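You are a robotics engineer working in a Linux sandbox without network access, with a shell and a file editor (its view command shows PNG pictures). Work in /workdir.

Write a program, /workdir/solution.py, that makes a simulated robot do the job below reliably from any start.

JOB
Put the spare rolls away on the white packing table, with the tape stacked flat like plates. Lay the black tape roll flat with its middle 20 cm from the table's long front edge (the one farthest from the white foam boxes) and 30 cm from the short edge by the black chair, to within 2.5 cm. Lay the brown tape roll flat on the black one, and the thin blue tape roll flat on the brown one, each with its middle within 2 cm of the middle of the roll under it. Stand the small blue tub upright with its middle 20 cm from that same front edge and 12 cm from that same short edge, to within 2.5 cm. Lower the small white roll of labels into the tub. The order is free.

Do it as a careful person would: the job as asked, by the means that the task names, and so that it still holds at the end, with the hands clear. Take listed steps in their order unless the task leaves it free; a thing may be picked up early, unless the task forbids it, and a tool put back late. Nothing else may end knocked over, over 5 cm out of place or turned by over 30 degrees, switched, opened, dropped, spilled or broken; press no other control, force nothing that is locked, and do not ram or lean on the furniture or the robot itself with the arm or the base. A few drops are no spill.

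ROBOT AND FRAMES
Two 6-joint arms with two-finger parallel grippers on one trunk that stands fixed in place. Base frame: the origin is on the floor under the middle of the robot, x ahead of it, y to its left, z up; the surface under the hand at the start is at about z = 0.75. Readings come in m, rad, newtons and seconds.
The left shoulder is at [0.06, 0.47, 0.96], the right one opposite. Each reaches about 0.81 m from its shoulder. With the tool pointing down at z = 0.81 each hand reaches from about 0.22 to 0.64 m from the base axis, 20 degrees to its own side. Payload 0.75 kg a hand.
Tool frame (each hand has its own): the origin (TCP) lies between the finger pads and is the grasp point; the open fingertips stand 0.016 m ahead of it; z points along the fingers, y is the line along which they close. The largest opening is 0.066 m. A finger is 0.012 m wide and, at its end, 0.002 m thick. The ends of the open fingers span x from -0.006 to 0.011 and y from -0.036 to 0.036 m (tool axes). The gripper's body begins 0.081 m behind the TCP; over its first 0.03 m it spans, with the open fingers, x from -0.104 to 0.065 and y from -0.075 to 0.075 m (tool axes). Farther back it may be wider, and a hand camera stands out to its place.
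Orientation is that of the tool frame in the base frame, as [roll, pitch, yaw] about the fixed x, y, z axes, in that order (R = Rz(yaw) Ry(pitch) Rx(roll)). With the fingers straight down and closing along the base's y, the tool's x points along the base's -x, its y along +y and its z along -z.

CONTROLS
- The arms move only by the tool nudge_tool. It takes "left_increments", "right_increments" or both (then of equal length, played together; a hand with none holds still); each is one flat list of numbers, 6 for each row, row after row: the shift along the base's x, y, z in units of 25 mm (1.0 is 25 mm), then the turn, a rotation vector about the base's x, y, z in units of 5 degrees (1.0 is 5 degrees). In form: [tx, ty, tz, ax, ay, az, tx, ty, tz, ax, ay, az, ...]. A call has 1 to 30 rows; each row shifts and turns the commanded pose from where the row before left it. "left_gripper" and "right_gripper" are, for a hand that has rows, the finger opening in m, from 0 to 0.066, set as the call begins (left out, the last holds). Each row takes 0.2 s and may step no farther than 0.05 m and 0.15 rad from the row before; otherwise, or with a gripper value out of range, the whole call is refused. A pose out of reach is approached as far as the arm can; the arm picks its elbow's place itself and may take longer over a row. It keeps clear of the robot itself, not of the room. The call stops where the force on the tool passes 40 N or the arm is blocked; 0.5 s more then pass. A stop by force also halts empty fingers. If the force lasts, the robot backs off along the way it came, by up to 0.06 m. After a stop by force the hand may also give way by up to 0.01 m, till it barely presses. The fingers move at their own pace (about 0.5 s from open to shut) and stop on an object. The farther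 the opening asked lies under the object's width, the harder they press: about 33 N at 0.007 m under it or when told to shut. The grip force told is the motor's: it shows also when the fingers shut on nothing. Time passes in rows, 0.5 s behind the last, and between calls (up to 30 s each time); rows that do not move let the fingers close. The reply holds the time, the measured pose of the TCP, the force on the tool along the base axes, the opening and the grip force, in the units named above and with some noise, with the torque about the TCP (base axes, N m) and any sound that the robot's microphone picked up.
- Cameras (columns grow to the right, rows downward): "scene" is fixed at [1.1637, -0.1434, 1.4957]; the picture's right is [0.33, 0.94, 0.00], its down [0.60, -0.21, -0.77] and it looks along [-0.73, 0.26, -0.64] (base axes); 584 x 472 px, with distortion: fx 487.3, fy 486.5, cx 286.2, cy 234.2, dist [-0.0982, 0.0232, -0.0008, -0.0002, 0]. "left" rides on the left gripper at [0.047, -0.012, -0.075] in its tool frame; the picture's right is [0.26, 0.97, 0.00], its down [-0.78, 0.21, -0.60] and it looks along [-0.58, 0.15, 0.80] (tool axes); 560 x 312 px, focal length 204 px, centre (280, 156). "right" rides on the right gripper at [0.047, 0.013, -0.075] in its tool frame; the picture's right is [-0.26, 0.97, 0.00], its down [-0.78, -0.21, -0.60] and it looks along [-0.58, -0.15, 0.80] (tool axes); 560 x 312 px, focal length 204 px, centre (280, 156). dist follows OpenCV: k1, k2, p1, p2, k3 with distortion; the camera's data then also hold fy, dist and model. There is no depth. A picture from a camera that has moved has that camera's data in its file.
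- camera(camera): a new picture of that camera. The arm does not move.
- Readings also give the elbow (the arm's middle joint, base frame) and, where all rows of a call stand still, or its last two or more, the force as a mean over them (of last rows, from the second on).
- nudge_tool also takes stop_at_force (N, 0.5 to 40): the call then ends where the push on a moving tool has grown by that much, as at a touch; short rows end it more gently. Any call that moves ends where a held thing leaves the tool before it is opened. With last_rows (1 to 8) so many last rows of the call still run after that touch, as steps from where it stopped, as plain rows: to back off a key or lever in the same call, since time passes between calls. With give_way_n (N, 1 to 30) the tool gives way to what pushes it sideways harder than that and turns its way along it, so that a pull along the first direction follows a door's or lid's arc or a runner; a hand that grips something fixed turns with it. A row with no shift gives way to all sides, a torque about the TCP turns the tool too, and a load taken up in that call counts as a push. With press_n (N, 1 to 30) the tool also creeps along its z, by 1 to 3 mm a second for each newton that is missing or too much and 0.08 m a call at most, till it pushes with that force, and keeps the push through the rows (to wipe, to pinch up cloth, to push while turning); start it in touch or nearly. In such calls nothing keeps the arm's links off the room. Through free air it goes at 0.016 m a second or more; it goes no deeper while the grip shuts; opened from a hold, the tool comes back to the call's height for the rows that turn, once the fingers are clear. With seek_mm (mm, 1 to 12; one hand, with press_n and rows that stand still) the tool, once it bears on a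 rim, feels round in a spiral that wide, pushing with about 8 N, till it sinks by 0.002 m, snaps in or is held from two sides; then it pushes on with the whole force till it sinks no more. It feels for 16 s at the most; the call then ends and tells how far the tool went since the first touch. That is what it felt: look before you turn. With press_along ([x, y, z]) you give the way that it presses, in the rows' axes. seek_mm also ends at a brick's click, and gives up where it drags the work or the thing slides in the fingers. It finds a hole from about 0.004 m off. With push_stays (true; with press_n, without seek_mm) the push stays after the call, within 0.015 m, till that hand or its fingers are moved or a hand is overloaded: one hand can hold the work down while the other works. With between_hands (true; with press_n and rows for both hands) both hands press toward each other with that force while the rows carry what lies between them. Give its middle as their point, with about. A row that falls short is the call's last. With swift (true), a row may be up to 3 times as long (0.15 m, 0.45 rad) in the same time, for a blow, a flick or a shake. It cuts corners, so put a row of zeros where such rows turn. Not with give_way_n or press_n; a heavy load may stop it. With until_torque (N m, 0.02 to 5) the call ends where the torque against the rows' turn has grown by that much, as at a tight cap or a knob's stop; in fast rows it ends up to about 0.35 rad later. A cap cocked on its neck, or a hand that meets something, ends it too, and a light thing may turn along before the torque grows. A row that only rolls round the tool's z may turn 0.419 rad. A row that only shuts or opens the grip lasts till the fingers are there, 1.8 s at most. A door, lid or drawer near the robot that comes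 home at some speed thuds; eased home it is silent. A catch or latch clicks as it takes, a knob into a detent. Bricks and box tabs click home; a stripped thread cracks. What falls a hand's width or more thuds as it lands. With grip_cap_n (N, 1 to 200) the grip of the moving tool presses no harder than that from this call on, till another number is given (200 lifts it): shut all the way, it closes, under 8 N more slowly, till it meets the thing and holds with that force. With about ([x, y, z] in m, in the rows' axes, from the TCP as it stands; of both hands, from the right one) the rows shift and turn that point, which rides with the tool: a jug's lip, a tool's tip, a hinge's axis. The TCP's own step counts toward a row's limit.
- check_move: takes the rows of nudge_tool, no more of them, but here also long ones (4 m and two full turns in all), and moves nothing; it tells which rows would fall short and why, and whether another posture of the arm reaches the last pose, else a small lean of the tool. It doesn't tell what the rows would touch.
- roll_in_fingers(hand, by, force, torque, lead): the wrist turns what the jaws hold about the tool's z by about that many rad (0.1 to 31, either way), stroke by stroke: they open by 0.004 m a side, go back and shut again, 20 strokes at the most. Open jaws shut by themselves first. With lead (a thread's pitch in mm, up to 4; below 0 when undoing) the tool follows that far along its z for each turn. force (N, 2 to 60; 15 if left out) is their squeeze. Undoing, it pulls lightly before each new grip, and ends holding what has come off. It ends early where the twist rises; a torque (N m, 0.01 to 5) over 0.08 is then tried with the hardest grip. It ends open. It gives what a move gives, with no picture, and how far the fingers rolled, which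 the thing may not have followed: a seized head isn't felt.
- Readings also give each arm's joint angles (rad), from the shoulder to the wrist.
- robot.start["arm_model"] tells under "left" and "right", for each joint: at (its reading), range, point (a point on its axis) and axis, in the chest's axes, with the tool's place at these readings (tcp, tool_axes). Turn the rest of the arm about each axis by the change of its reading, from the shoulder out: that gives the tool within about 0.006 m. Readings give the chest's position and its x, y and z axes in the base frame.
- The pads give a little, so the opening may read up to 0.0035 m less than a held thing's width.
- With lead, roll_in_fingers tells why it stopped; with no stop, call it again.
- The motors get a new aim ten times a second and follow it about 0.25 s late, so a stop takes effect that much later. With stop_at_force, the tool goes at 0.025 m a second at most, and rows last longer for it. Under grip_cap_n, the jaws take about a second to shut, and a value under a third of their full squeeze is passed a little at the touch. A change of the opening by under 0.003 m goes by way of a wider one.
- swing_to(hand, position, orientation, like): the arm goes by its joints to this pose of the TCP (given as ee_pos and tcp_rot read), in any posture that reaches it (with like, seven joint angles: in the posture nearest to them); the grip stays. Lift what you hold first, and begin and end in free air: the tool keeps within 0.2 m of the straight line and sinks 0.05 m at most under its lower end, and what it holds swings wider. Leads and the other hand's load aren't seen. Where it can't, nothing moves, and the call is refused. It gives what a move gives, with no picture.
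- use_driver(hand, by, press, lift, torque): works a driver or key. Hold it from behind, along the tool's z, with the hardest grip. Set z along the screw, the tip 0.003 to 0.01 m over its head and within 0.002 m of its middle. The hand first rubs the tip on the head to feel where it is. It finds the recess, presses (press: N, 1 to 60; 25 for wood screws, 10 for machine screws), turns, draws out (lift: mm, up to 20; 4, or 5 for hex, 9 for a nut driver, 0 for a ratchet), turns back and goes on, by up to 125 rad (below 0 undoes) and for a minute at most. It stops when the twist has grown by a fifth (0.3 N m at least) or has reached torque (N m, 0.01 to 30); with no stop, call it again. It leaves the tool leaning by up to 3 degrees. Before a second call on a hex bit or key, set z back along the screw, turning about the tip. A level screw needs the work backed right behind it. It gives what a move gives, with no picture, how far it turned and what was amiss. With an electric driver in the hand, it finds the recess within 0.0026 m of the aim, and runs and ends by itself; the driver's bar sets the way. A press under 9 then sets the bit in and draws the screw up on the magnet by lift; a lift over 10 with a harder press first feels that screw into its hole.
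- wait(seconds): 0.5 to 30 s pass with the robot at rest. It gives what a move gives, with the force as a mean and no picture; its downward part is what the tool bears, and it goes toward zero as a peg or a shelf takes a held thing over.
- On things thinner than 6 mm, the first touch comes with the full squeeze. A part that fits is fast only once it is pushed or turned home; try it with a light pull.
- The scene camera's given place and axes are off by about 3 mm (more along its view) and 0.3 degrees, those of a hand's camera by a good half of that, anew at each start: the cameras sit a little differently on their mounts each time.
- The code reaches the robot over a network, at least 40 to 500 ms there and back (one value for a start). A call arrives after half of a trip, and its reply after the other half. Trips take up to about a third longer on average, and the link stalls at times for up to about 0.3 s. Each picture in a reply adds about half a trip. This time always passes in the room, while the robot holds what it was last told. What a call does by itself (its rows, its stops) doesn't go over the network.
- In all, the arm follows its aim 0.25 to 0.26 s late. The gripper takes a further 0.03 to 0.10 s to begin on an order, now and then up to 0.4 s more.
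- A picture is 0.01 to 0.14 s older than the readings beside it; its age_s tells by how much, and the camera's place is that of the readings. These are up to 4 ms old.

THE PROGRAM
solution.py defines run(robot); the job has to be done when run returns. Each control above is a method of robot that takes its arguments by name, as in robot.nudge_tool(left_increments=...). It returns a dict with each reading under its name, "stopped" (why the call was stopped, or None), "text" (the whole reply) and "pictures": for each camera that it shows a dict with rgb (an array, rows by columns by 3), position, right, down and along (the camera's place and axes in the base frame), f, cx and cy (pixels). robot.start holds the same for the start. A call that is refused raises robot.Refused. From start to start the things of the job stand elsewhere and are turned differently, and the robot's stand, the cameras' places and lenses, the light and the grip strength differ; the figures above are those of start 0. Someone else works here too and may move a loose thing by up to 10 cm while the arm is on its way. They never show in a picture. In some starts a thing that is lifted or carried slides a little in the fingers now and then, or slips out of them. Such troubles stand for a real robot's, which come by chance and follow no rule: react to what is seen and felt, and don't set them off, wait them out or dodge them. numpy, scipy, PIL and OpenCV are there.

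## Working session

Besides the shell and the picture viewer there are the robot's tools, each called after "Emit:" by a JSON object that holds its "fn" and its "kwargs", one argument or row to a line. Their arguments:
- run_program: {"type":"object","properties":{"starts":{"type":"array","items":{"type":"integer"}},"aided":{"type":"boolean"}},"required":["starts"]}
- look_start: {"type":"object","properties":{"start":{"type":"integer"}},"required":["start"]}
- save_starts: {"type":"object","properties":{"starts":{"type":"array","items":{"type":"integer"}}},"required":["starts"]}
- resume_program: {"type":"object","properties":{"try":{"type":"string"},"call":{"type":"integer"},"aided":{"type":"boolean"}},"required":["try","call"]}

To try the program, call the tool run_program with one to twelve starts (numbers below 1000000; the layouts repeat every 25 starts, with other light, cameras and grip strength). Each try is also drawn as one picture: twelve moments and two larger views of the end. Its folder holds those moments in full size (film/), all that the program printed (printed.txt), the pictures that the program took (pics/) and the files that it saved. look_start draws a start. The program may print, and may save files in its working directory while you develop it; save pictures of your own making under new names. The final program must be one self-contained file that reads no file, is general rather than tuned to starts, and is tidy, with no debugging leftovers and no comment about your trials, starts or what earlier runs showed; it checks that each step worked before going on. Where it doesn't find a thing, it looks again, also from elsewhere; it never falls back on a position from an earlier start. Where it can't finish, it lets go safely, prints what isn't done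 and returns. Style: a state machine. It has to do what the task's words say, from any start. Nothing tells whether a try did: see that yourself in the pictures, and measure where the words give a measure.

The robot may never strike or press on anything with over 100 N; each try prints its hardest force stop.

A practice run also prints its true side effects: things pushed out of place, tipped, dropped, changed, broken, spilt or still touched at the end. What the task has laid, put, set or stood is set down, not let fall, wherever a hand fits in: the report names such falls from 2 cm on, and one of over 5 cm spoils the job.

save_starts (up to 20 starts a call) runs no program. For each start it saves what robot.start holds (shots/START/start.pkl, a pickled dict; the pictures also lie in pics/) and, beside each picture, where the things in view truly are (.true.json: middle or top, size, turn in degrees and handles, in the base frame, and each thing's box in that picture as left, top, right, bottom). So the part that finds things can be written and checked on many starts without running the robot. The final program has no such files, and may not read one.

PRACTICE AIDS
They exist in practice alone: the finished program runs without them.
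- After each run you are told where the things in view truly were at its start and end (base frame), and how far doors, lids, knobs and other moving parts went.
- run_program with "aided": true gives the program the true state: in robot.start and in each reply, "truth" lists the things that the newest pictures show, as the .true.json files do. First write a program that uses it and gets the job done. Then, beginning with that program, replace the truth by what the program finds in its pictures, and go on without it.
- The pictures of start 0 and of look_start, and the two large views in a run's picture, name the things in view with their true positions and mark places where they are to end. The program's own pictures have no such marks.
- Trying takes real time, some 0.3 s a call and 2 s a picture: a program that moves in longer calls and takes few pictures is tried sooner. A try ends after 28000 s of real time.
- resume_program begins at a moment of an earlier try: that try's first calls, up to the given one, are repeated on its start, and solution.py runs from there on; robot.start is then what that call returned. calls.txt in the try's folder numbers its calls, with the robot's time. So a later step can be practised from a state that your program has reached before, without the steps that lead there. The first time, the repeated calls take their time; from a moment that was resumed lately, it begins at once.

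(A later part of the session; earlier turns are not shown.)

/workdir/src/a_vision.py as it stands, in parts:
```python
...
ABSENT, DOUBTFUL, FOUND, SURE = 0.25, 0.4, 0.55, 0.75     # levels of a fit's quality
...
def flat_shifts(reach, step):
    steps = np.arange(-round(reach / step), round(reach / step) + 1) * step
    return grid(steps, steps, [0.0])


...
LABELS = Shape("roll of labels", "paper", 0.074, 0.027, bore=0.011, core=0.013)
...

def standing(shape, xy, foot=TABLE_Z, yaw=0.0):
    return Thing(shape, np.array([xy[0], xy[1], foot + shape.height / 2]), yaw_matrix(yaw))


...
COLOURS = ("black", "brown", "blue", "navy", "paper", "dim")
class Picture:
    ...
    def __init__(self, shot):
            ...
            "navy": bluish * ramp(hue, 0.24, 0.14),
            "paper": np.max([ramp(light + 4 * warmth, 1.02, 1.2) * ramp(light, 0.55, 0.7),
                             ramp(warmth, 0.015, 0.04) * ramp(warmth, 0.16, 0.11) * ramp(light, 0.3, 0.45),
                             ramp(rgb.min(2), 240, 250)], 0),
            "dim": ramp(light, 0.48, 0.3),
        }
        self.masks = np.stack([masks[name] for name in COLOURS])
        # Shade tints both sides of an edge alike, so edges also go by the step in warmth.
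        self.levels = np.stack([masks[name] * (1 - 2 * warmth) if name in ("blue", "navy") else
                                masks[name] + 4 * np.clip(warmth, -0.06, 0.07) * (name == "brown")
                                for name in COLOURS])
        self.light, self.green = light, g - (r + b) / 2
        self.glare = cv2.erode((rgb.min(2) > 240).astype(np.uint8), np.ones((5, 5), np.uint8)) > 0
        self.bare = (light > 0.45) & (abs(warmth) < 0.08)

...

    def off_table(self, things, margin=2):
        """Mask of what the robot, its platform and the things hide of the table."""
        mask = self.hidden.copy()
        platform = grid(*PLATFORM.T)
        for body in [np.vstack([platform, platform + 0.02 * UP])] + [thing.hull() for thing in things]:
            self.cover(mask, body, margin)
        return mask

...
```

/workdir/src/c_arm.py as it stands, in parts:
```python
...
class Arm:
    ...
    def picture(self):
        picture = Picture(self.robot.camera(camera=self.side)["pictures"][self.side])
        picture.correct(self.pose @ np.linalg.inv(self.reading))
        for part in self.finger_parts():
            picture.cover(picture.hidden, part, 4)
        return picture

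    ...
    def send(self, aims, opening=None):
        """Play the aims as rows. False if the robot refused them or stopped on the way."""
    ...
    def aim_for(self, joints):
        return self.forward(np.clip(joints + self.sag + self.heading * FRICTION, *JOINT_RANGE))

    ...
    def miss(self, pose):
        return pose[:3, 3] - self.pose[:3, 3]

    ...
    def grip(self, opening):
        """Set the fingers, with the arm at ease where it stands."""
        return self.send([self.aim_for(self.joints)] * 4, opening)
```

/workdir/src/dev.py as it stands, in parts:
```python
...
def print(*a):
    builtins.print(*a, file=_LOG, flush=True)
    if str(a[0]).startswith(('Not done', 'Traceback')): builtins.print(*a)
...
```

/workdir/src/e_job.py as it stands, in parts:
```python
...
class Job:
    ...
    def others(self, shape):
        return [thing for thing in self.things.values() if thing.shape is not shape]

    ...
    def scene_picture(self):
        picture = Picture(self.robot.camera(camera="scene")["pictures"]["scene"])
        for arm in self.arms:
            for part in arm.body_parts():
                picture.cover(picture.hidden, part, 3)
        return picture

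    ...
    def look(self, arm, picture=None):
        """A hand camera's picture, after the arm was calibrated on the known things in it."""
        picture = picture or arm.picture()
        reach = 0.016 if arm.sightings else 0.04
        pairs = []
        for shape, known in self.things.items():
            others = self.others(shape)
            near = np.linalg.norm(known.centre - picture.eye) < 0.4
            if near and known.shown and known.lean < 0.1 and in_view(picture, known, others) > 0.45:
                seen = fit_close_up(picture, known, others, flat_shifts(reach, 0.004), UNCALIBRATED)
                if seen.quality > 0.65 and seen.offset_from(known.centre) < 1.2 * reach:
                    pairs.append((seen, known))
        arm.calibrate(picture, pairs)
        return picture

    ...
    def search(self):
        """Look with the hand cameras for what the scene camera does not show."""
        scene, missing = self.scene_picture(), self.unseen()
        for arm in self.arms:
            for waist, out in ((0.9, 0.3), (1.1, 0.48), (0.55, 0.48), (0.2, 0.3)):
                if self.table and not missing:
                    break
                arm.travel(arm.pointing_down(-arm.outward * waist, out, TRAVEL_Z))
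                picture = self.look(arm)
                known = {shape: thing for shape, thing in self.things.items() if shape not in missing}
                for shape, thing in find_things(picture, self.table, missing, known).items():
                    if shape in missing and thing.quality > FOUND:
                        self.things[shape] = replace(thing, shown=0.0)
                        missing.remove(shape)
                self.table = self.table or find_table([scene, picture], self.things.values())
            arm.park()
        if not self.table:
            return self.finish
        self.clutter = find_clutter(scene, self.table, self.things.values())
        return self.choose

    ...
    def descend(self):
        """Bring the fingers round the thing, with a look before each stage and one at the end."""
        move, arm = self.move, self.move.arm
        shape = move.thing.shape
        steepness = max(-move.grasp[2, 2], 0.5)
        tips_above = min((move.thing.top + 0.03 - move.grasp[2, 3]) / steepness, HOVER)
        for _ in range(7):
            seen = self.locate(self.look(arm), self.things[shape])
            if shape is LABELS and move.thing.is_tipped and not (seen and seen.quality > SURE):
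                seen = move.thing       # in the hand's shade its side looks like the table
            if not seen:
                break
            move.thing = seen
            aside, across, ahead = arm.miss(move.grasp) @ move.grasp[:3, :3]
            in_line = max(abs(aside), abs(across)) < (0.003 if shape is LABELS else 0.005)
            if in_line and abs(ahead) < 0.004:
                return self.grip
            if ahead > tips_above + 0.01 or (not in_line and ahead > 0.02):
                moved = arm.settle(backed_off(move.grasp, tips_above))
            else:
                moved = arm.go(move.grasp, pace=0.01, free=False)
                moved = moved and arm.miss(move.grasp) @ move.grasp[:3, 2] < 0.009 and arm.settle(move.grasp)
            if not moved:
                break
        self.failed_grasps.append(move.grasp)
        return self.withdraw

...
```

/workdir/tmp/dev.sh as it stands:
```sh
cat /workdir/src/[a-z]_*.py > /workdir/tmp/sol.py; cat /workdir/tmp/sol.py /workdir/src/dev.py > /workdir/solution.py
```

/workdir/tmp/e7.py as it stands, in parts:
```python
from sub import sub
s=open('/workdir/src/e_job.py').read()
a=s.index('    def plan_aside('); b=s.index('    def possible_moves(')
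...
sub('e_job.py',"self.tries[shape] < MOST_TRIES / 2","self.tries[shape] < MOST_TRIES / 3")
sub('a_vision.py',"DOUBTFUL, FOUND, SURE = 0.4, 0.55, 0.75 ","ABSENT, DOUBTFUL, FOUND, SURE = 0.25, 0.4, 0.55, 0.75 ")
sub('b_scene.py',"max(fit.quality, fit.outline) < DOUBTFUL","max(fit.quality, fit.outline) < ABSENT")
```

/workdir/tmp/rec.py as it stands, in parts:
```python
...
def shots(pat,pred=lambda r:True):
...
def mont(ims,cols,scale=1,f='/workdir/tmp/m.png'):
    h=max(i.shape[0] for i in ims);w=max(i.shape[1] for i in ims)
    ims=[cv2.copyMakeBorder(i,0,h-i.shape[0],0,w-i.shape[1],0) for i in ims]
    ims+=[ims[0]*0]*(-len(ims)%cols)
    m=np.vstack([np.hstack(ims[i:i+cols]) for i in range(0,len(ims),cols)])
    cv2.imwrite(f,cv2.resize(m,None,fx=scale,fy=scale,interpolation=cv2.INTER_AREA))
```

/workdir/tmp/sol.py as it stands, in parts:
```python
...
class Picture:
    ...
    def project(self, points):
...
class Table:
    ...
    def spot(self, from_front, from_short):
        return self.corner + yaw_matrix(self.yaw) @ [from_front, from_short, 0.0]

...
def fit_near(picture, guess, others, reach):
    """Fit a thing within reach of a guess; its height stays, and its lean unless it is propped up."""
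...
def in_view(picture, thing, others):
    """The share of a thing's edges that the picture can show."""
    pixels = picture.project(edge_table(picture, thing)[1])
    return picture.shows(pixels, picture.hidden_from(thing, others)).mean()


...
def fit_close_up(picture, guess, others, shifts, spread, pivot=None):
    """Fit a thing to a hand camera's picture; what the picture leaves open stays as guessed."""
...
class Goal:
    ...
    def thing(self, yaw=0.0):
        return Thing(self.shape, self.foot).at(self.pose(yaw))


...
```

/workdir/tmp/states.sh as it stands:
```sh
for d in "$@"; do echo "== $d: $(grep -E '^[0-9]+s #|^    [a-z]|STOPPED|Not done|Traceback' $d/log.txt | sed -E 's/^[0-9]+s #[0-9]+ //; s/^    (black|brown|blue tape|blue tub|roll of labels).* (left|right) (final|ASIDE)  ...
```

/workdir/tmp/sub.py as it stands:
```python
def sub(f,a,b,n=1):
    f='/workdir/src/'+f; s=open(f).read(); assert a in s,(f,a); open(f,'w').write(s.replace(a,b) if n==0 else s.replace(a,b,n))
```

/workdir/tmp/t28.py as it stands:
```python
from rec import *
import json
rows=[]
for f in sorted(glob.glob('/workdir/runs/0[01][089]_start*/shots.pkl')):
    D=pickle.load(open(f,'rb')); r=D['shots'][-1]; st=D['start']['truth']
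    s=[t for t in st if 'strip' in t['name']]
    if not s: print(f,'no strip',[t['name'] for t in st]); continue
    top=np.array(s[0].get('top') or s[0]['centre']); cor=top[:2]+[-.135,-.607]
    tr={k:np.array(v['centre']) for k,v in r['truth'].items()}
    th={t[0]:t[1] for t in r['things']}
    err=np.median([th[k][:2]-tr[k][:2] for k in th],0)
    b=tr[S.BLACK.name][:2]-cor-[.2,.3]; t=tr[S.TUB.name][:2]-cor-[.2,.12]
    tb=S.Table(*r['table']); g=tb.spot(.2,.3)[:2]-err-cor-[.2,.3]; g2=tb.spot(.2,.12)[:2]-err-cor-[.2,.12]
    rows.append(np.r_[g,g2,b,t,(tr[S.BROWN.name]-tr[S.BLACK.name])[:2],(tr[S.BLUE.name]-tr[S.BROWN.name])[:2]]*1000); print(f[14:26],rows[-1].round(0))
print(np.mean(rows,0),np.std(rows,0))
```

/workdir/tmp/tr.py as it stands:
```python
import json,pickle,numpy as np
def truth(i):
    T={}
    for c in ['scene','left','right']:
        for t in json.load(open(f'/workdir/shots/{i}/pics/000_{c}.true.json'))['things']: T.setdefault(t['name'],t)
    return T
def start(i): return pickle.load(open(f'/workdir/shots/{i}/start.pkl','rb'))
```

View /workdir/tmp/m.png

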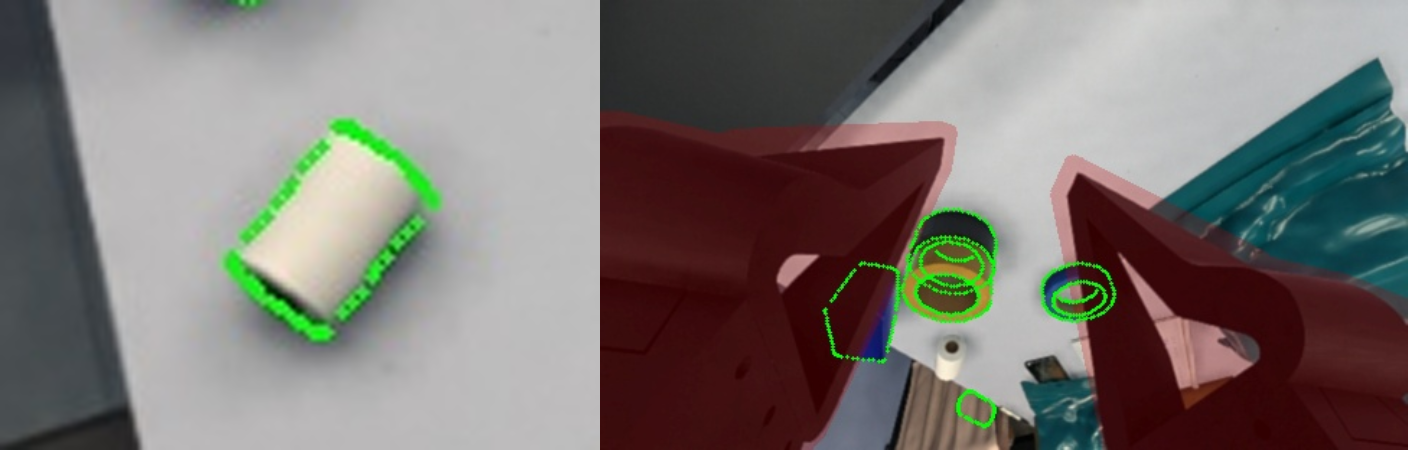

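```bash
cd /workdir; grep -n -E "^[0-9]+s #" runs/024_start213/log.txt | awk -F'#' '{split($2,a," "); if (a[1]>=150 && a[1]<=222) print}' | sed -n '1p;$p'; awk '/^[0-9]+s #/{split($2,a,"#"); n=a[2]} n>=150 && n<=222' runs/024_start213/log.txt | sed -e 's/ tl0//g; s/ l0//g; s/black q.*| paper/paper/' | cut -c1-170
```

```text
205:246s #152 choose
300:374s #220 survey
246s #152 choose
    roll of labels right ASIDE cost 7.12 tilt 33 [318.4  25.5 777. ] [ 510. -100.  750.]
246s #152 approach
     go#156 miss [6.4 8.7 0.5] F [0.6 3.5 4.9] gap 66.0 
     find#157  []
263s #157 descend
     calib [] [0. 0. 0. 0. 0. 0.] [0. 0.]
     locate#158 paper q0.55 s1.00 l90 [-0.7 11.   1.9] tl90 [-1.1 12.5  1.9]
     go#159 miss [ 0.4  0.8 -0.6] F [ -5.3 -24.7   1. ] gap 66.0 
     calib [] [0. 0. 0. 0. 0. 0.] [0. 0.]
     locate#160 paper q0.67 s1.00 l91 [-0.4 11.2  2.5] tl90 [-0.8 12.7  2.5]
     go#161 miss [2.1 1.7 0.7] F [0.7 5.5 4.1] gap 66.0 contact?
     go#162 miss [1.1 0.6 0.5] F [0.7 5.5 3.1] gap 66.0 
     calib [] [0. 0. 0. 0. 0. 0.] [0. 0.]
     locate#163 paper q0.57 s0.87 l91 [-3.   8.8  0. ] tl90 [-10.4   4.2   0. ]
269s #163 grip
271s #164 lift
     go#165 miss [0.1 1.5 5.7] F [ 4.9 18.3 -9.7] gap 52.5 
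     hold#166 True [0.16, 0.5, 0.49, 0.44] paper q0.50 s0.86 l97 [  8.9   5.8 -19.7] tl90 [-10.2  -0.2  16.3] [-52.9  -0.3] gap 52.5
272s #166 carry
272s #166 put_back
     go#167 miss [-1.2  1.5 -3.8] F [1.4 3.4 3.2] gap 52.5 
     go#168 miss [ 3.4 -1.3  1.5] F [1.2 3.7 3.1] gap 52.5 contact?
280s #168 release
282s #169 withdraw
     go#170 miss [ 1.2 -4.6 -0.4] F [-0.1 -1.5 -7.2] gap 65.9 
283s #170 survey
     go#171 miss [-1.1 -3.7 -2.9] F [ -5.8 -26.8  -9.1] gap 65.9 
     go#174 miss [-1.3  1.2  1.8] F [-2.4  8.3 -6.5] gap 65.9 
     find#175 paper q0.79 s0.82 l90 [ 0.2 -1.9  1. ] tl90 ['paper']
294s #175 choose
    roll of labels left ASIDE cost 1.83 tilt 18 [304.2  16.1 777. ] [310. 340. 750.]
294s #175 approach
     go#178 miss [ 0.3 -6.8 -1.4] F [ 1.1 -2.9  5.1] gap 66.0 
     find#179  []
310s #179 descend
     calib ['brown 0.93 1', 'navy 0.88 6'] [-0.1 -0.2  0.2  1.4 -0.5 -2.4] [-1.3 -7.9]
     locate#180 paper q0.53 s1.00 l90 [ 0.5 -3.2 -0.3] tl90 [ 0.3 -1.3 -1.3]
     go#181 miss [-1.2  0.   2.4] F [-7.4 15.8  2.4] gap 66.0 
     go#182 miss [ 0.2  1.6 -0.4] F [ 3.2 -7.4 -7.4] gap 66.0 
     calib ['navy 0.89 6'] [-0.1 -0.1  0.2  1.4 -0.5 -2.4] [-1.2 -7.6]
     locate#183 paper q0.47 s1.00 l90 [ 0.7 -2.8 -0.6] tl90 [ 0.5 -0.9 -1.6]
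     go#184 miss [ 0.1 -4.   0.7] F [ 0.8 -3.8  5.4] gap 66.0 contact?
     go#185 miss [-0. -3.  1.] F [-5.6 15.5  2.8] gap 66.0 
     go#186 miss [-0.1  0.9 -1. ] F [-6.  16.9  3.5] gap 66.0 
     calib [] [-0.1 -0.1  0.2  1.4 -0.5 -2.4] [-1.2 -7.6]
     locate#187 None 
319s #187 grip
321s #188 lift
     go#189 miss [0.2 0.3 3. ] F [  0.2   1.6 -10.7] gap 52.2 
     hold#190 True [0.3, 0.31, 0.31, 0.31] paper q0.31 s0.85 l90 [ 0.6 -1.5 -0.1] tl90 [ 1.2 -0.   0.9] [-56.4   0.2] gap 52.2
323s #190 carry
     go#191 miss [-1.   6.6 -8.3] F [-10.4   6.9   0.6] gap 52.2 
329s #191 align
     hold#192 True [0.31, 0.32, 0.34, 0.28] paper q0.34 s0.86 l90 [-3.1 -6.6  1.3] tl90 [ 1.2 -0.   0.9] [-56.4   0.2] gap 52.2
     find#193  []
     go#194 miss [ 1.4 -2.4 -2.5] F [ 3.1 -2.1  4.9] gap 52.2 
     go#195 miss [-0.3  0.2  0.2] F [-8.7  5.7  4.1] gap 52.2 
332s #195 lower
     go#196 miss [-0.2  0.8  0.2] F [-8.5  5.   2.9] gap 52.2 contact?
     go#197 miss [-1.6  1.3 -2.2] F [-7.9  1.9 11.3] gap 51.9 contact?
     go#198 miss [-1.6  0.4 -4.7] F [ 1.7 -2.7 17.7] gap 51.0 contact?
     go#199 miss [-1.3 -0.2 -8.7] F [-1.6 -1.5 31.9] gap 50.3 contact?
337s #199 check_rest
337s #199 release
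   STOPPED call 200 stopped in row 2 (left hand): the force on the tool passed its limit at 55 N (the readings are from after the stop); the commanded pose is now the mea
338s #200 withdraw
     go#201 miss [-0.9  0.8  1.4] F [ -0.4   2.7 -10.2] gap 52.7 
340s #201 survey
     go#202 miss [-0.5  1.1  0.6] F [-0.3 -0.2 -9.4] gap 52.7 
     go#204 miss [ 1.4 -0.5  3.4] F [  0.5 -10.9  -6. ] gap 52.7 
     find#205 paper q0.56 s1.00 l90 [-0.4 -4.   1. ] tl90 []
346s #205 choose
    roll of labels left ASIDE cost 2.74 tilt 42 [310.6 337.  777. ] [370. 320. 750.]
346s #205 approach
     go#208 miss [ 1.7  0.3 -0.6] F [ 2.8 -3.2  5.3] gap 65.7 
     find#209  []
359s #209 descend
     calib [] [-0.1 -0.1  0.2  1.4 -0.5 -2.4] [-1.2 -7.6]
     locate#210 paper q0.47 s1.00 l90 [-0.9 -4.8 -1.4] tl90 [-0.5 -0.9 -2.4]
     go#211 miss [ 0.1  0.6 -1.7] F [  5.6 -13.9  -6.1] gap 65.7 
     calib [] [-0.1 -0.1  0.2  1.4 -0.5 -2.4] [-1.2 -7.6]
     locate#212 paper q0.40 s1.00 l90 [-1.5 -5.1 -1.5] tl90 [-1.1 -1.1 -2.5]
     go#213 miss [ 0.3 -1.2  1.4] F [ 1.8 -4.3  6.7] gap 65.6 contact?
     go#214 miss [-2.   0.8 -0.1] F [-1.6  1.9 -9.6] gap 65.7 
     calib [] [-0.1 -0.1  0.2  1.4 -0.5 -2.4] [-1.2 -7.6]
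     locate#215 None 
365s #215 grip
367s #216 lift
   STOPPED call 217 stopped in row 4 (left hand): the held thing left the tool; the commanded pose is now the measured one
     go#217 miss [ -2.7   0.1 -10.7] F [-2.   3.4  2.1] gap 0.1 
     hold#218 False [0.06, 0.14, 0.15, 0.1] paper q0.15 s0.24 l91 [ 9.4 -7.5 40.4] tl90 [-17.5  -0.1  17.3] [43.9  0.3] gap 0.1
370s #218 lost
373s #219 withdraw
     go#220 miss [-0.5  1.4  1.2] F [-0.4  2.5 -9.2] gap 65.7 
374s #220 survey
     go#221 miss [0.2 2.2 2.4] F [ 0.9  0.3 -7.2] gap 65.7 
     go#223 miss [ 1.5 -1.4  3.2] F [  0.1 -10.6  -5.2] gap 65.7 
     find#224 paper q0.59 s1.00 l90 [-1.5 -3.1  1. ] tl90 ['paper']
```

```bash
cd /workdir; for d in runs/008_* runs/009_* runs/017_* runs/022_* runs/023_start127; do sh tmp/states.sh $d | grep -oE '\[[^]]*\][^[]*lost' | sed "s|^|$d |" | cut -c1-170; done
```

```text
runs/009_start111 [roll of labels right final 0.73 t20] approach descend grip lift carry STOP#104(the held thing left ) lost
runs/009_start112 [blue tape left final 0.19 t10] approach descend grip lift lost
runs/009_start116 [blue tub right final 0.88 t20] approach descend grip lift carry align lower STOP#82(the held thing left ) lost
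runs/017_start53 [brown left final 0.08 t10] approach descend grip lift carry STOP#56(the held thing left ) lost
runs/022_start128 [black left final 0.05 t0] approach descend grip lift carry align STOP#35(the held thing left ) lost
runs/022_start128 [blue tape left final 0.02 t0] approach descend grip lift lost
```

```bash
cd /workdir/tmp; cat > e9.py <<'EOF'
from sub import sub
sub('c_arm.py','''        """Set the fingers, with the arm at ease where it stands."""
        return self.send([self.aim_for(self.joints)] * 4, opening)''','''        """Set the fingers, with the arm at ease where it stands. A stop halts them, so it is tried again."""
        return any(self.send([self.aim_for(self.joints)] * 4, opening) for _ in range(3))''')
sub('e_job.py','''            if shape is LABELS and move.thing.is_tipped and not (seen and seen.quality > SURE):
                seen = move.thing       # in the hand's shade its side looks like the table
''','''            shaded = not seen or np.linalg.norm(arm.miss(move.grasp)) < 0.03
            if shape is LABELS and move.thing.is_tipped and shaded:
                seen = move.thing       # in the hand's shade its side looks like the table
''')
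sub('e_job.py','''                    if shape in missing and thing.quality > FOUND:
''','''                    if shape in missing and thing.quality > FOUND and picture.is_close_to(thing, 0.5):
''')
sub('e_job.py','''            near = np.linalg.norm(known.centre - picture.eye) < 0.4
            if near and known.shown and known.lean < 0.1 and in_view(picture, known, others) > 0.45:
''','''            plain = known.shown and known.lean < 0.1 and picture.is_close_to(known, 0.4)
            if plain and in_view(picture, known, others) > 0.45:
''')
sub('a_vision.py','''    def off_table(self''','''    def is_close_to(self, thing, distance):
        return np.linalg.norm(thing.centre - self.eye) < distance

    def off_table(self''')
EOF
python e9.py; sh dev.sh
cat > t44.py <<'EOF'
# lying label fit quality with a warmth term in the paper level
from rec import *
import sys
PI=S.COLOURS.index('paper')
rows={'scene':[],'hand':[]}; stand={'scene':[],'hand':[]}
Ks=(0,4,8,12)
def variants(p):
    r,g,b=np.moveaxis(p.tone,2,0); w=(r-b)/(r+b+.1); base=p.masks[PI].copy()
    for k in Ks:
        p.levels[PI]=base+k*np.clip(w,-.05,.05); yield k
for pat in ('024_*','023_start2*','013_*','011_*'):
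  for r,job in shots(pat,lambda r:r['state'] in('survey','descend') and not r['held'] and any(t[0]=='roll of labels' for t in r['things'])):
    t=job.things[S.LABELS]; tr=r['truth'].get('roll of labels')
    if not tr or np.linalg.norm(t.centre-tr['centre'])>.02: continue
    if r['cam']=='scene':
        if not t.is_tipped and (r['n']%3): continue
        p=job.scene_picture(); f=lambda: S.fit_near(p,t,job.others(S.LABELS),.01); kind='scene'
    else:
        if job.move.thing.shape is not S.LABELS: continue
        p=job.move.arm.picture(); f=lambda: S.fit_close_up(p,t,job.others(S.LABELS),S.flat_shifts(.02,.004),S.RESTING); kind='hand'
    out=[]
    for k in variants(p):
        x=f(); out.append([x.quality,np.linalg.norm((x.centre-t.centre)[:2])*1000])
    (rows if t.is_tipped else stand)[kind].append(out)
    if t.is_tipped and kind=='hand': print(r['run'],r['n'],' '.join('%.2f/%.0f'%tuple(o) for o in out))
np.set_printoptions(precision=2)
for name,d in (('lying',rows),('standing',stand)):
  for k,v in d.items():
    v=np.array(v); print(name,k,len(v),'q mean',v[...,0].mean(0),'min',v[...,0].min(0),'off',v[...,1].mean(0))
EOF
timeout 550 python t44.py
```

```text
024_start204 138 0.70/2 0.73/1 0.77/2 0.79/2
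024_start204 140 0.62/4 0.61/2 0.77/1 0.82/1
024_start204 143 0.42/9 0.41/7 0.46/7 0.47/6
024_start208 133 0.92/2 0.93/2 0.93/2 0.94/2
024_start208 135 0.75/2 0.81/2 0.86/2 0.90/2
024_start208 138 0.59/4 0.59/4 0.57/4 0.83/2
024_start208 162 0.86/2 0.88/2 0.89/2 0.90/2
024_start208 165 0.88/2 0.88/2 0.90/2 0.91/2
024_start208 169 0.71/1 0.77/1 0.82/1 0.84/1
024_start213 158 0.55/13 0.58/13 0.65/13 0.69/13
024_start213 160 0.67/13 0.73/13 0.81/13 0.85/13
024_start213 163 0.57/11 0.64/12 0.70/12 0.71/12
024_start213 180 0.50/1 0.58/1 0.70/1 0.78/1
024_start213 183 0.47/1 0.50/1 0.56/1 0.67/1
024_start213 187 0.34/2 0.37/1 0.60/1 0.77/1
024_start213 210 0.47/1 0.47/1 0.49/1 0.53/1
024_start213 212 0.40/2 0.43/2 0.46/1 0.49/2
024_start213 215 0.35/0 0.34/0 0.41/11 0.42/11
024_start213 229 0.40/3 0.42/3 0.45/3 0.47/3
024_start213 231 0.39/2 0.40/2 0.42/2 0.48/2
024_start213 234 0.43/3 0.42/3 0.48/10 0.49/10
023_start204 141 0.92/2 0.94/2 0.94/2 0.94/2
023_start204 144 0.52/2 0.57/2 0.72/2 0.86/2
023_start204 146 0.87/2 0.91/2 0.94/2 0.94/2
023_start204 149 0.78/2 0.81/2 0.82/2 0.84/2
023_start204 170 0.18/1 0.25/1 0.32/1 0.38/1
023_start204 180 0.28/0 0.35/0 0.46/1 0.55/1
023_start204 190 0.39/0 0.45/0 0.53/0 0.62/1
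023_start208 162 0.62/2 0.62/2 0.64/2 0.68/2
023_start208 167 0.36/2 0.39/2 0.49/2 0.61/2
023_start208 169 0.49/2 0.52/3 0.57/3 0.63/3
023_start208 174 0.37/2 0.39/2 0.49/2 0.59/2
023_start208 177 0.48/3 0.55/2 0.57/2 0.63/2
023_start208 179 0.36/2 0.39/2 0.50/2 0.62/2
023_start208 184 0.56/2 0.57/2 0.60/2 0.62/2
023_start208 197 0.62/2 0.63/2 0.65/2 0.68/2
023_start208 202 0.36/2 0.40/3 0.50/3 0.61/3
023_start208 205 0.51/3 0.51/3 0.55/3 0.60/3
023_start208 208 0.48/2 0.49/3 0.58/3 0.52/3
023_start208 213 0.46/2 0.48/2 0.57/3 0.60/3
023_start208 224 0.62/2 0.62/2 0.63/2 0.68/2
023_start208 226 0.37/2 0.39/2 0.49/2 0.58/2
023_start208 236 0.63/2 0.63/2 0.64/2 0.66/2
023_start208 238 0.37/2 0.40/3 0.52/3 0.64/3
023_start208 240 0.53/2 0.54/2 0.59/2 0.63/2
023_start208 244 0.36/5 0.38/5 0.54/5 0.64/5
023_start208 254 0.73/2 0.76/2 0.80/2 0.82/2
023_start208 259 0.53/3 0.59/3 0.69/3 0.78/3
023_start208 264 0.37/2 0.37/3 0.49/3 0.65/3
023_start208 274 0.79/2 0.83/2 0.84/2 0.86/2
023_start208 278 0.58/3 0.65/3 0.70/3 0.77/3
023_start208 284 0.32/2 0.35/2 0.49/3 0.63/3
023_start208 294 0.72/2 0.75/2 0.74/2 0.76/3
023_start208 296 0.54/2 0.55/2 0.63/3 0.75/3
023_start208 298 0.57/2 0.66/3 0.73/3 0.81/3
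023_start208 303 0.60/2 0.62/2 0.69/3 0.77/3
023_start208 308 0.36/2 0.40/2 0.48/3 0.62/3
023_start213 137 0.83/2 0.86/2 0.87/2 0.88/2
023_start213 141 0.82/2 0.84/2 0.88/2 0.89/2
023_start213 145 0.84/3 0.84/3 0.84/3 0.84/3
013_start204 121 0.95/1 0.95/1 0.95/1 0.95/1
013_start204 140 0.57/1 0.64/1 0.78/1 0.88/1
013_start213 142 0.86/3 0.89/3 0.90/3 0.91/3
013_start213 156 0.87/2 0.88/2 0.91/2 0.91/2
013_start213 169 0.86/2 0.88/2 0.89/2 0.90/2
013_start213 183 0.87/2 0.90/2 0.90/2 0.91/2
013_start213 196 0.89/2 0.90/2 0.91/2 0.92/2
013_start213 209 0.85/2 0.87/2 0.89/2 0.91/2
013_start213 222 0.87/2 0.88/2 0.89/2 0.91/2
lying scene 27 q mean [0.75 0.77 0.79 0.81] min [0.5  0.52 0.53 0.54] off [1.78 1.86 1.88 1.92]
lying hand 69 q mean [0.59 0.62 0.67 0.73] min [0.18 0.25 0.32 0.38] off [2.61 2.62 2.93 2.92]
standing scene 42 q mean [0.92 0.92 0.93 0.93] min [0.82 0.83 0.84 0.84] off [0.55 0.55 0.55 0.56]
standing hand 107 q mean [0.9  0.91 0.93 0.93] min [0.17 0.27 0.57 0.74] off [1.21 1.19 1.18 1.18]
```

```bash
cd /workdir/tmp; sed -e 's/Ks=(0,4,8,12)/Ks=((0,0),(12,-.05),(12,-.02),(12,-.01),(16,-.01))/; s/p.levels\[PI\]=base+k\*np.clip(w,-.05,.05)/p.levels[PI]=base+k[0]*np.clip(w,k[1],.05)*(1-p.masks[1])/; s/if t.is_tipped and kind==.hand.: print.*/pass/' t44.py > t45.py; timeout 550 python t45.py; cat t35.py
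```

```text
lying scene 27 q mean [0.75 0.8  0.79 0.78 0.79] min [0.5  0.54 0.51 0.53 0.55] off [1.78 1.92 1.9  1.89 1.89]
lying hand 69 q mean [0.59 0.71 0.66 0.63 0.65] min [0.18 0.37 0.26 0.23 0.26] off [2.61 2.71 2.69 2.69 2.69]
standing scene 42 q mean [0.92 0.93 0.93 0.93 0.93] min [0.82 0.83 0.83 0.83 0.83] off [0.55 0.55 0.55 0.55 0.56]
standing hand 107 q mean [0.9  0.93 0.92 0.91 0.92] min [0.17 0.74 0.27 0.18 0.18] off [1.21 1.18 1.18 1.19 1.19]
# first look on all saved starts
import sys,time,os,numpy as np
import sol as S
from tr import *
np.set_printoptions(suppress=True,linewidth=200,precision=1)
N={'duct tape': S.BLACK, 'packing tape roll': S.BROWN, 'masking tape': S.BLUE, 'blue tub': S.TUB, 'label roll': S.LABELS}
class R:
    def __init__(s,st): s.start=st
    def camera(s,camera): return s.start
ids=sorted(int(d) for d in os.listdir('/workdir/shots'))[int(sys.argv[1])::2]
for i in ids:
    T=truth(i); job=S.Job(R(start(i))); t0=time.time()
    p=job.scene_picture(); F=S.find_things(p,None,S.SHAPES,{}); tb=S.find_table([p],F.values())
    d={s:(F[s].centre-T[n]['centre'])*1000 for n,s in N.items() if s in F and n in T}
    m=np.median(list(d.values()),0)
    st=T.get('front packing table strip'); 
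    te=(tb.spot(.2,.3)[:2]-(np.array(st['top'][:2])+[.065,-.307]))*1000 if tb and st else None
    print(i,'common',m[:2],'table',te,tb and round(np.degrees(tb.yaw),1),' '.join((f"{s.colour} {np.linalg.norm(d[s]-m):.0f} q{F[s].quality:.2f} s{F[s].shown:.1f}"+('!!!' if np.linalg.norm(d[s]-m)>7 or F[s].quality<.6 else '')) if s in d else s.colour+' MISSING' for s in S.SHAPES),'%.0fs'%(time.time()-t0),flush=True)
```

```bash
cd /workdir/tmp; cat > e10.py <<'EOF'
from sub import sub
sub('a_vision.py','''        self.levels = np.stack([masks[name] * (1 - 2 * warmth) if name in ("blue", "navy") else
                                masks[name] + 4 * np.clip(warmth, -0.06, 0.07) * (name == "brown")
                                for name in COLOURS])
''','''        tints = {"brown": 4 * np.clip(warmth, -0.06, 0.07),
                 "blue": -2 * warmth * masks["blue"],
                 "navy": -2 * warmth * masks["navy"],
                 "paper": 12 * np.clip(warmth, -0.05, 0.05) * (1 - masks["brown"])}
        self.levels = np.stack([masks[name] + tints.get(name, 0) for name in COLOURS])
''')
EOF
python e10.py; sh dev.sh; (timeout 560 python t35.py 0 > o35a.txt 2>&1 &) ; timeout 560 python t35.py 1 > o35b.txt 2>&1; sleep 15; wc -l o35?.txt; grep -h -E '!!!|MISSING|None' o35a.txt o35b.txt | cut -c1-200
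```

```text
   87 o35a.txt
   86 o35b.txt
  173 total
53 common [-0.8  4.7] table None None black 0 q0.93 s1.0 brown 1 q0.90 s1.0 blue 1 q0.94 s1.0 navy 1 q0.94 s0.5 paper 1 q0.95 s1.0 3s
69 common [-4.   0.7] table None None black 1 q0.80 s1.0 brown 1 q0.91 s1.0 blue 2 q0.94 s1.0 navy 0 q0.83 s0.9 paper 0 q0.88 s1.0 3s
83 common [-1.3 -1.2] table [ 7. -1.] 0.1 black 0 q0.79 s1.0 brown 0 q0.91 s0.7 blue 1 q0.88 s1.0 navy 0 q0.90 s1.0 paper 558 q0.50 s1.0!!! 9s
127 common [11.5 17.6] table [18.1 23.2] -0.1 black 0 q0.80 s1.0 brown 3 q0.88 s0.9 blue 5 q0.68 s1.0 navy 8 q0.89 s1.0!!! paper 4 q0.67 s1.0 5s
141 common [-0.6 -2. ] table [ 4.2 -1. ] -0.1 black 0 q0.90 s1.0 brown 58 q0.48 s0.4!!! blue 1 q0.87 s1.0 navy 1 q0.76 s1.0 paper 1 q0.90 s0.5 14s
9 common [1.4 0.6] table [1.3 7.6] -0.4 black 1 q0.94 s1.0 brown 1 q0.92 s0.9 blue 2 q0.90 s1.0 navy 10 q0.92 s0.8!!! paper 1 q0.86 s1.0 5s
52 common [ 1.8 -4.4] table [ 5.9 -2.2] -0.1 black 0 q0.86 s1.0 brown 571 q0.51 s1.0!!! blue 1 q0.88 s1.0 navy 3 q0.97 s1.0 paper 0 q0.96 s1.0 19s
70 common [-4.6  3.2] table None None black 0 q0.77 s1.0 brown 0 q0.88 s1.0 blue 1 q0.94 s1.0 navy 0 q0.92 s1.0 paper 1 q0.90 s1.0 3s
90 common [-5.4  2.1] table None None black 1 q0.90 s1.0 brown 1 q0.87 s1.0 blue 1 q0.94 s1.0 navy 4 q0.89 s0.5 paper 1 q0.94 s1.0 3s
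128 common [-1.  -5.8] table None None black 1 q0.94 s1.0 brown 0 q0.72 s0.8 blue 1 q0.93 s1.0 navy MISSING paper 0 q0.90 s1.0 5s
```

```bash
cd /workdir/tmp; sed -i 's|runs/0\[01\]\[089\]_start\*|runs/0[012][2789]_start*|' t28.py; python t28.py; grep -h -oE 'common \[[^]]*\] table \[[^]]*\]' o35?.txt | tr -d '[]' | awk '{x=$5-$2; y=$6-$3; sx+=x; sy+=y; qx+=x*x; qy+=y*y; n++} END{print n, sx/n, sy/n, sqrt(qx/n-(sx/n)^2), sqrt(qy/n-(sy/n)^2)}'; cat /workdir/shots/0/pics/*scene.true.json | head -c 1500
```

```text
008_start100 [ 7.  2.  7.  2.  8.  1. 19.  4.  3.  4.  0. -1.]
008_start101 [ 6. -2.  6. -2.  9. -2.  7.  3.  0.  1.  1. -1.]
008_start102 [ 9.  2.  8.  2.  9.  3.  9.  0.  1. -1.  3.  0.]
008_start104 [ 6. -0.  7. -0.  9. -1.  7.  0.  1. -1.  1. -1.]
008_start105 [ 8. -0.  9. -0.  9. -2. 11.  0.  3.  2.  3. -3.]
008_start106 [ 7.  3.  7.  3.  5.  2.  8. -2.  1. -5.  0. -3.]
008_start107 [6. 3. 8. 4. 8. 3. 7. 2. 0. 2. 1. 1.]
008_start108 [  6.   1.   6.   1.   4.   0.   6.   4.   3.  -3. 186.  79.]
009_start108 [ 7.  2.  7.  2.  8.  0. 10.  1.  2. -3.  1. -1.]
009_start110 [ 5. -0.  5. -0.  2. -3.  0.  4.  2. -1.  1. -3.]
009_start111 [ 7. -1.  7. -1. 14.  6.  8. -5.  2. -3.  3.  0.]
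009_start112 [ 6. -1.  7. -1.  7. -3. 10. -4.  1. -1.  0. -2.]
009_start113 [ 9.  3. 10.  3.  6.  4. 11. -0.  2. -2.  3.  0.]
009_start114 [ 7.  0.  8.  0.  4.  1.  5.  4.  0.  0.  2. -1.]
009_start115 [ 8.  4.  8.  4. 18.  2. 17.  4.  4. -4.  3.  0.]
009_start116 [ 8.  1.  8.  1. 13.  0.  8.  6.  0.  3.  5.  0.]
017_start53/ [ 7. -4.  8. -4.  8. -7. 10. -4.  2. -1.  3.  1.]
017_start69/ [  2. -10.  -4. -10.   2.  -9.   0.  -8.  -1.   0.   3.  -1.]
017_start90/ [ 7. -4.  8. -4. 11. -3. 10.  0.  3. -2.  2. -3.]
022_start127 [  8.   4.   8.   4.  10.   7.  13.   6.  -1.   1. 154. 100.]
022_start128 [ 4. -1.  4. -1.  8. -3.  1. -7.  2. -2.  2. -1.]
022_start147 [ 7.  6.  7.  6.  9.  6. 12.  7.  4. -3.  4. -2.]
022_start17/ [ 4. -2.  4. -2.  6. -8.  7. -3.  4.  2.  0. -8.]
022_start189 [10.  9. 10.  9.  3. 10. 14.  4.  3. -2.  3.  3.]
022_start70/ [ 7.  0.  7.  0. 10.  2. 11.  2.  3. -3.  4. -3.]
[ 6.6  0.6  6.8  0.6  8.   0.2  8.8  0.7  1.8 -0.9 15.5  6. ] [ 1.8  3.6  2.6  3.6  3.6  4.5  4.5  4.   1.5  2.3 45.8 24.9]
168 6.72381 0.752381 1.66559 2.24316
{"time_s": 0.0, "things": [{"name": "duct tape", "centre": [0.32, 0.118, 0.774], "size": [0.115, 0.115, 0.048], "yaw": 5.0, "tilt": 0, "foot_top_z": [0.75, 0.798], "box": [251, 206, 300, 253]}, {"name": "front packing table strip", "top": [0.365, 0.247, 0.75], "size": [1.14, 0.23], "yaw": -90.0}, {"name": "packing tape roll", "centre": [0.292, -0.143, 0.774], "size": [0.108, 0.105, 0.048], "yaw": 92.0, "tilt": 0, "foot_top_z": [0.75, 0.798], "box": [136, 223, 187, 270]}, {"name": "masking tape", "centre": [0.589, 0.04, 0.762], "size": [0.112, 0.112, 0.025], "yaw": -173.0, "tilt": 0, "foot_top_z": [0.75, 0.775], "box": [251, 300, 311, 353]}, {"name": "blue tub", "centre": [0.615, -0.132, 0.794], "size": [0.13, 0.078, 0.088],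 "yaw": -90.0, "tilt": 0, "foot_top_z": [0.75, 0.838], "box": [150, 310, 232, 386]}, {"name": "label roll", "centre": [0.311, -0.018, 0.787], "size": [0.054, 0.054, 0.074], "yaw": 172.0, "tilt": 0, "foot_top_z": [0.75, 0.824], "box": [204, 215, 231, 255]}, {"name": "marker pen", "centre": [0.368, 0.4, 0.759], "size": [0.135, 0.02, 0.018], "yaw": -90.0, "tilt": 0, "foot_top_z": [0.75, 0.768], "box": [365, 213, 417, 231]}]}
```

```bash
cd /workdir/tmp; cat > t46.py <<'EOF'
from rec import *
ims=[]
for r,job in shots('009_start11[04]',lambda r:r['cam']!='scene' and r['state']=='descend' and r['table']):
    if job.move.thing.shape not in (S.BROWN,) : continue
    if len(ims)>=4: break
    p=job.move.arm.picture(); im=np.clip(p.tone[:,:,::-1]*190,0,255).astype(np.uint8); im=cv2.resize(im,None,fx=1.5,fy=1.5)
    for d,c in ((0,(0,255,0)),(-.0067,(0,0,255))):
        for y in np.arange(0,.6,.02):
            u=p.project(job.table.spot(d,y)); cv2.circle(im,tuple(int(v) for v in np.clip(u*1.5+.75,-99,9999)),1,c,-1)
    ims.append(im)
mont(ims,2)
EOF
python t46.py
```

```text
(no output)
```

View /workdir/tmp/m.png

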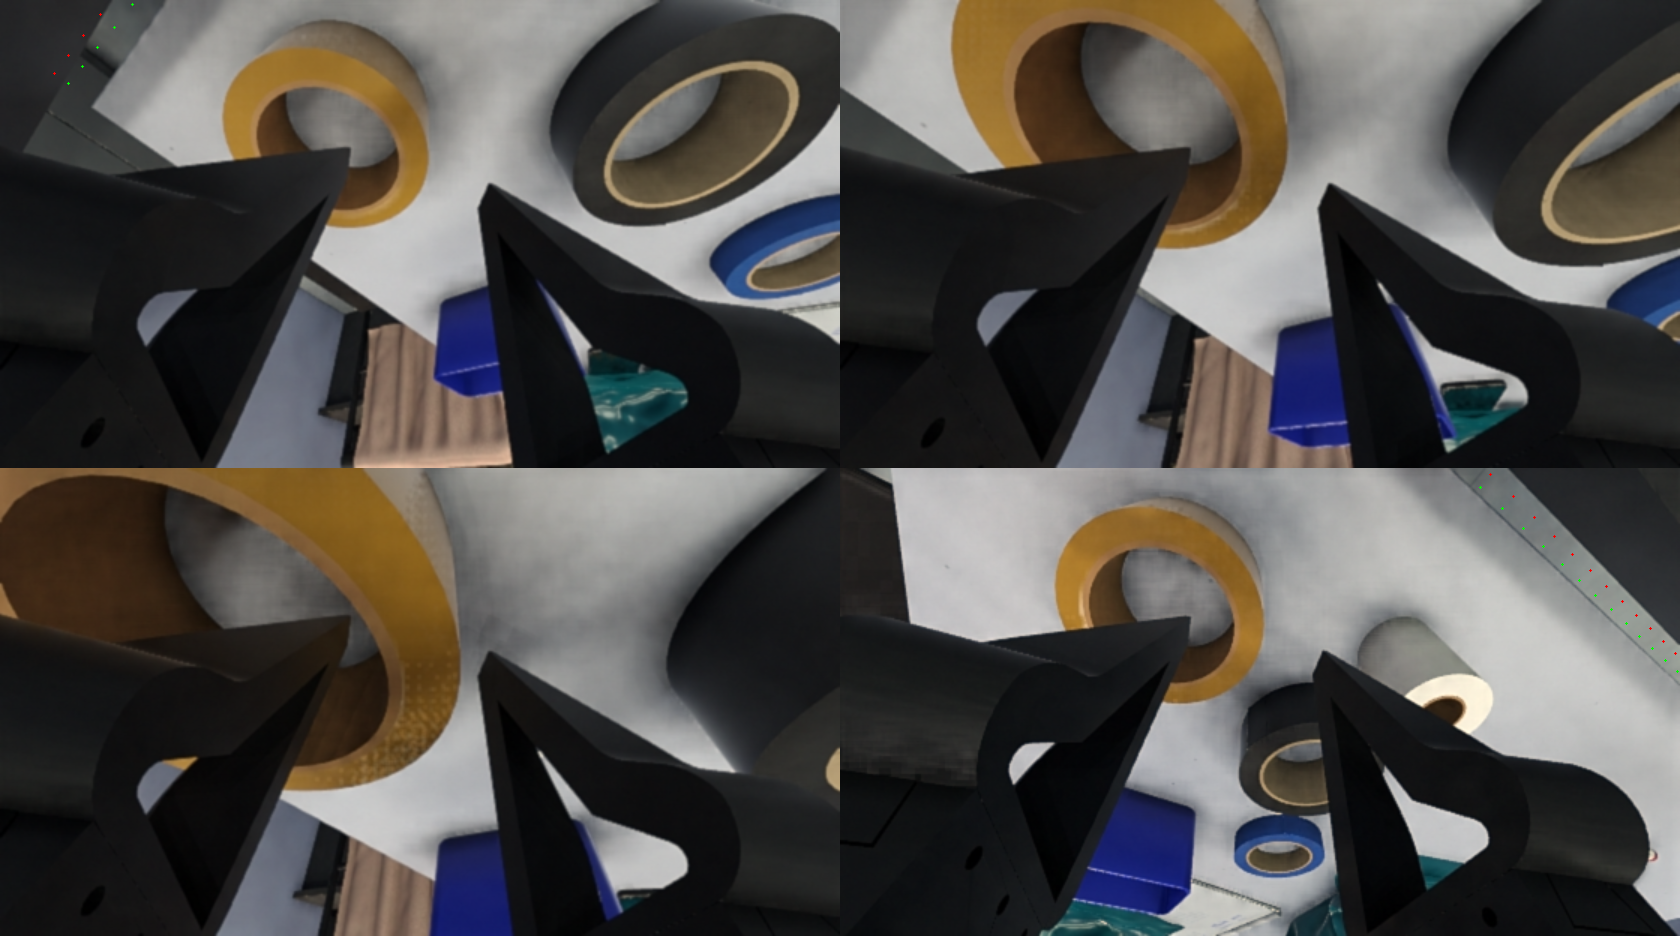

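```bash
cd /workdir; sh tmp/dev.sh; python -c "import ast;ast.parse(open('solution.py').read())"; tail -c 300 solution.py
```

```text
,2])):.0f}', m.thing.centre * 1000, m.goal.foot * 1000)
    except Exception:
        print(traceback.format_exc())
    pickle.dump(_D['log'], open('joints.pkl', 'wb'))
    pickle.dump(dict(shots=_D['shots'], start={k: v for k, v in robot.start.items() if k != 'pictures'}), open('shots.pkl', 'wb'))
```

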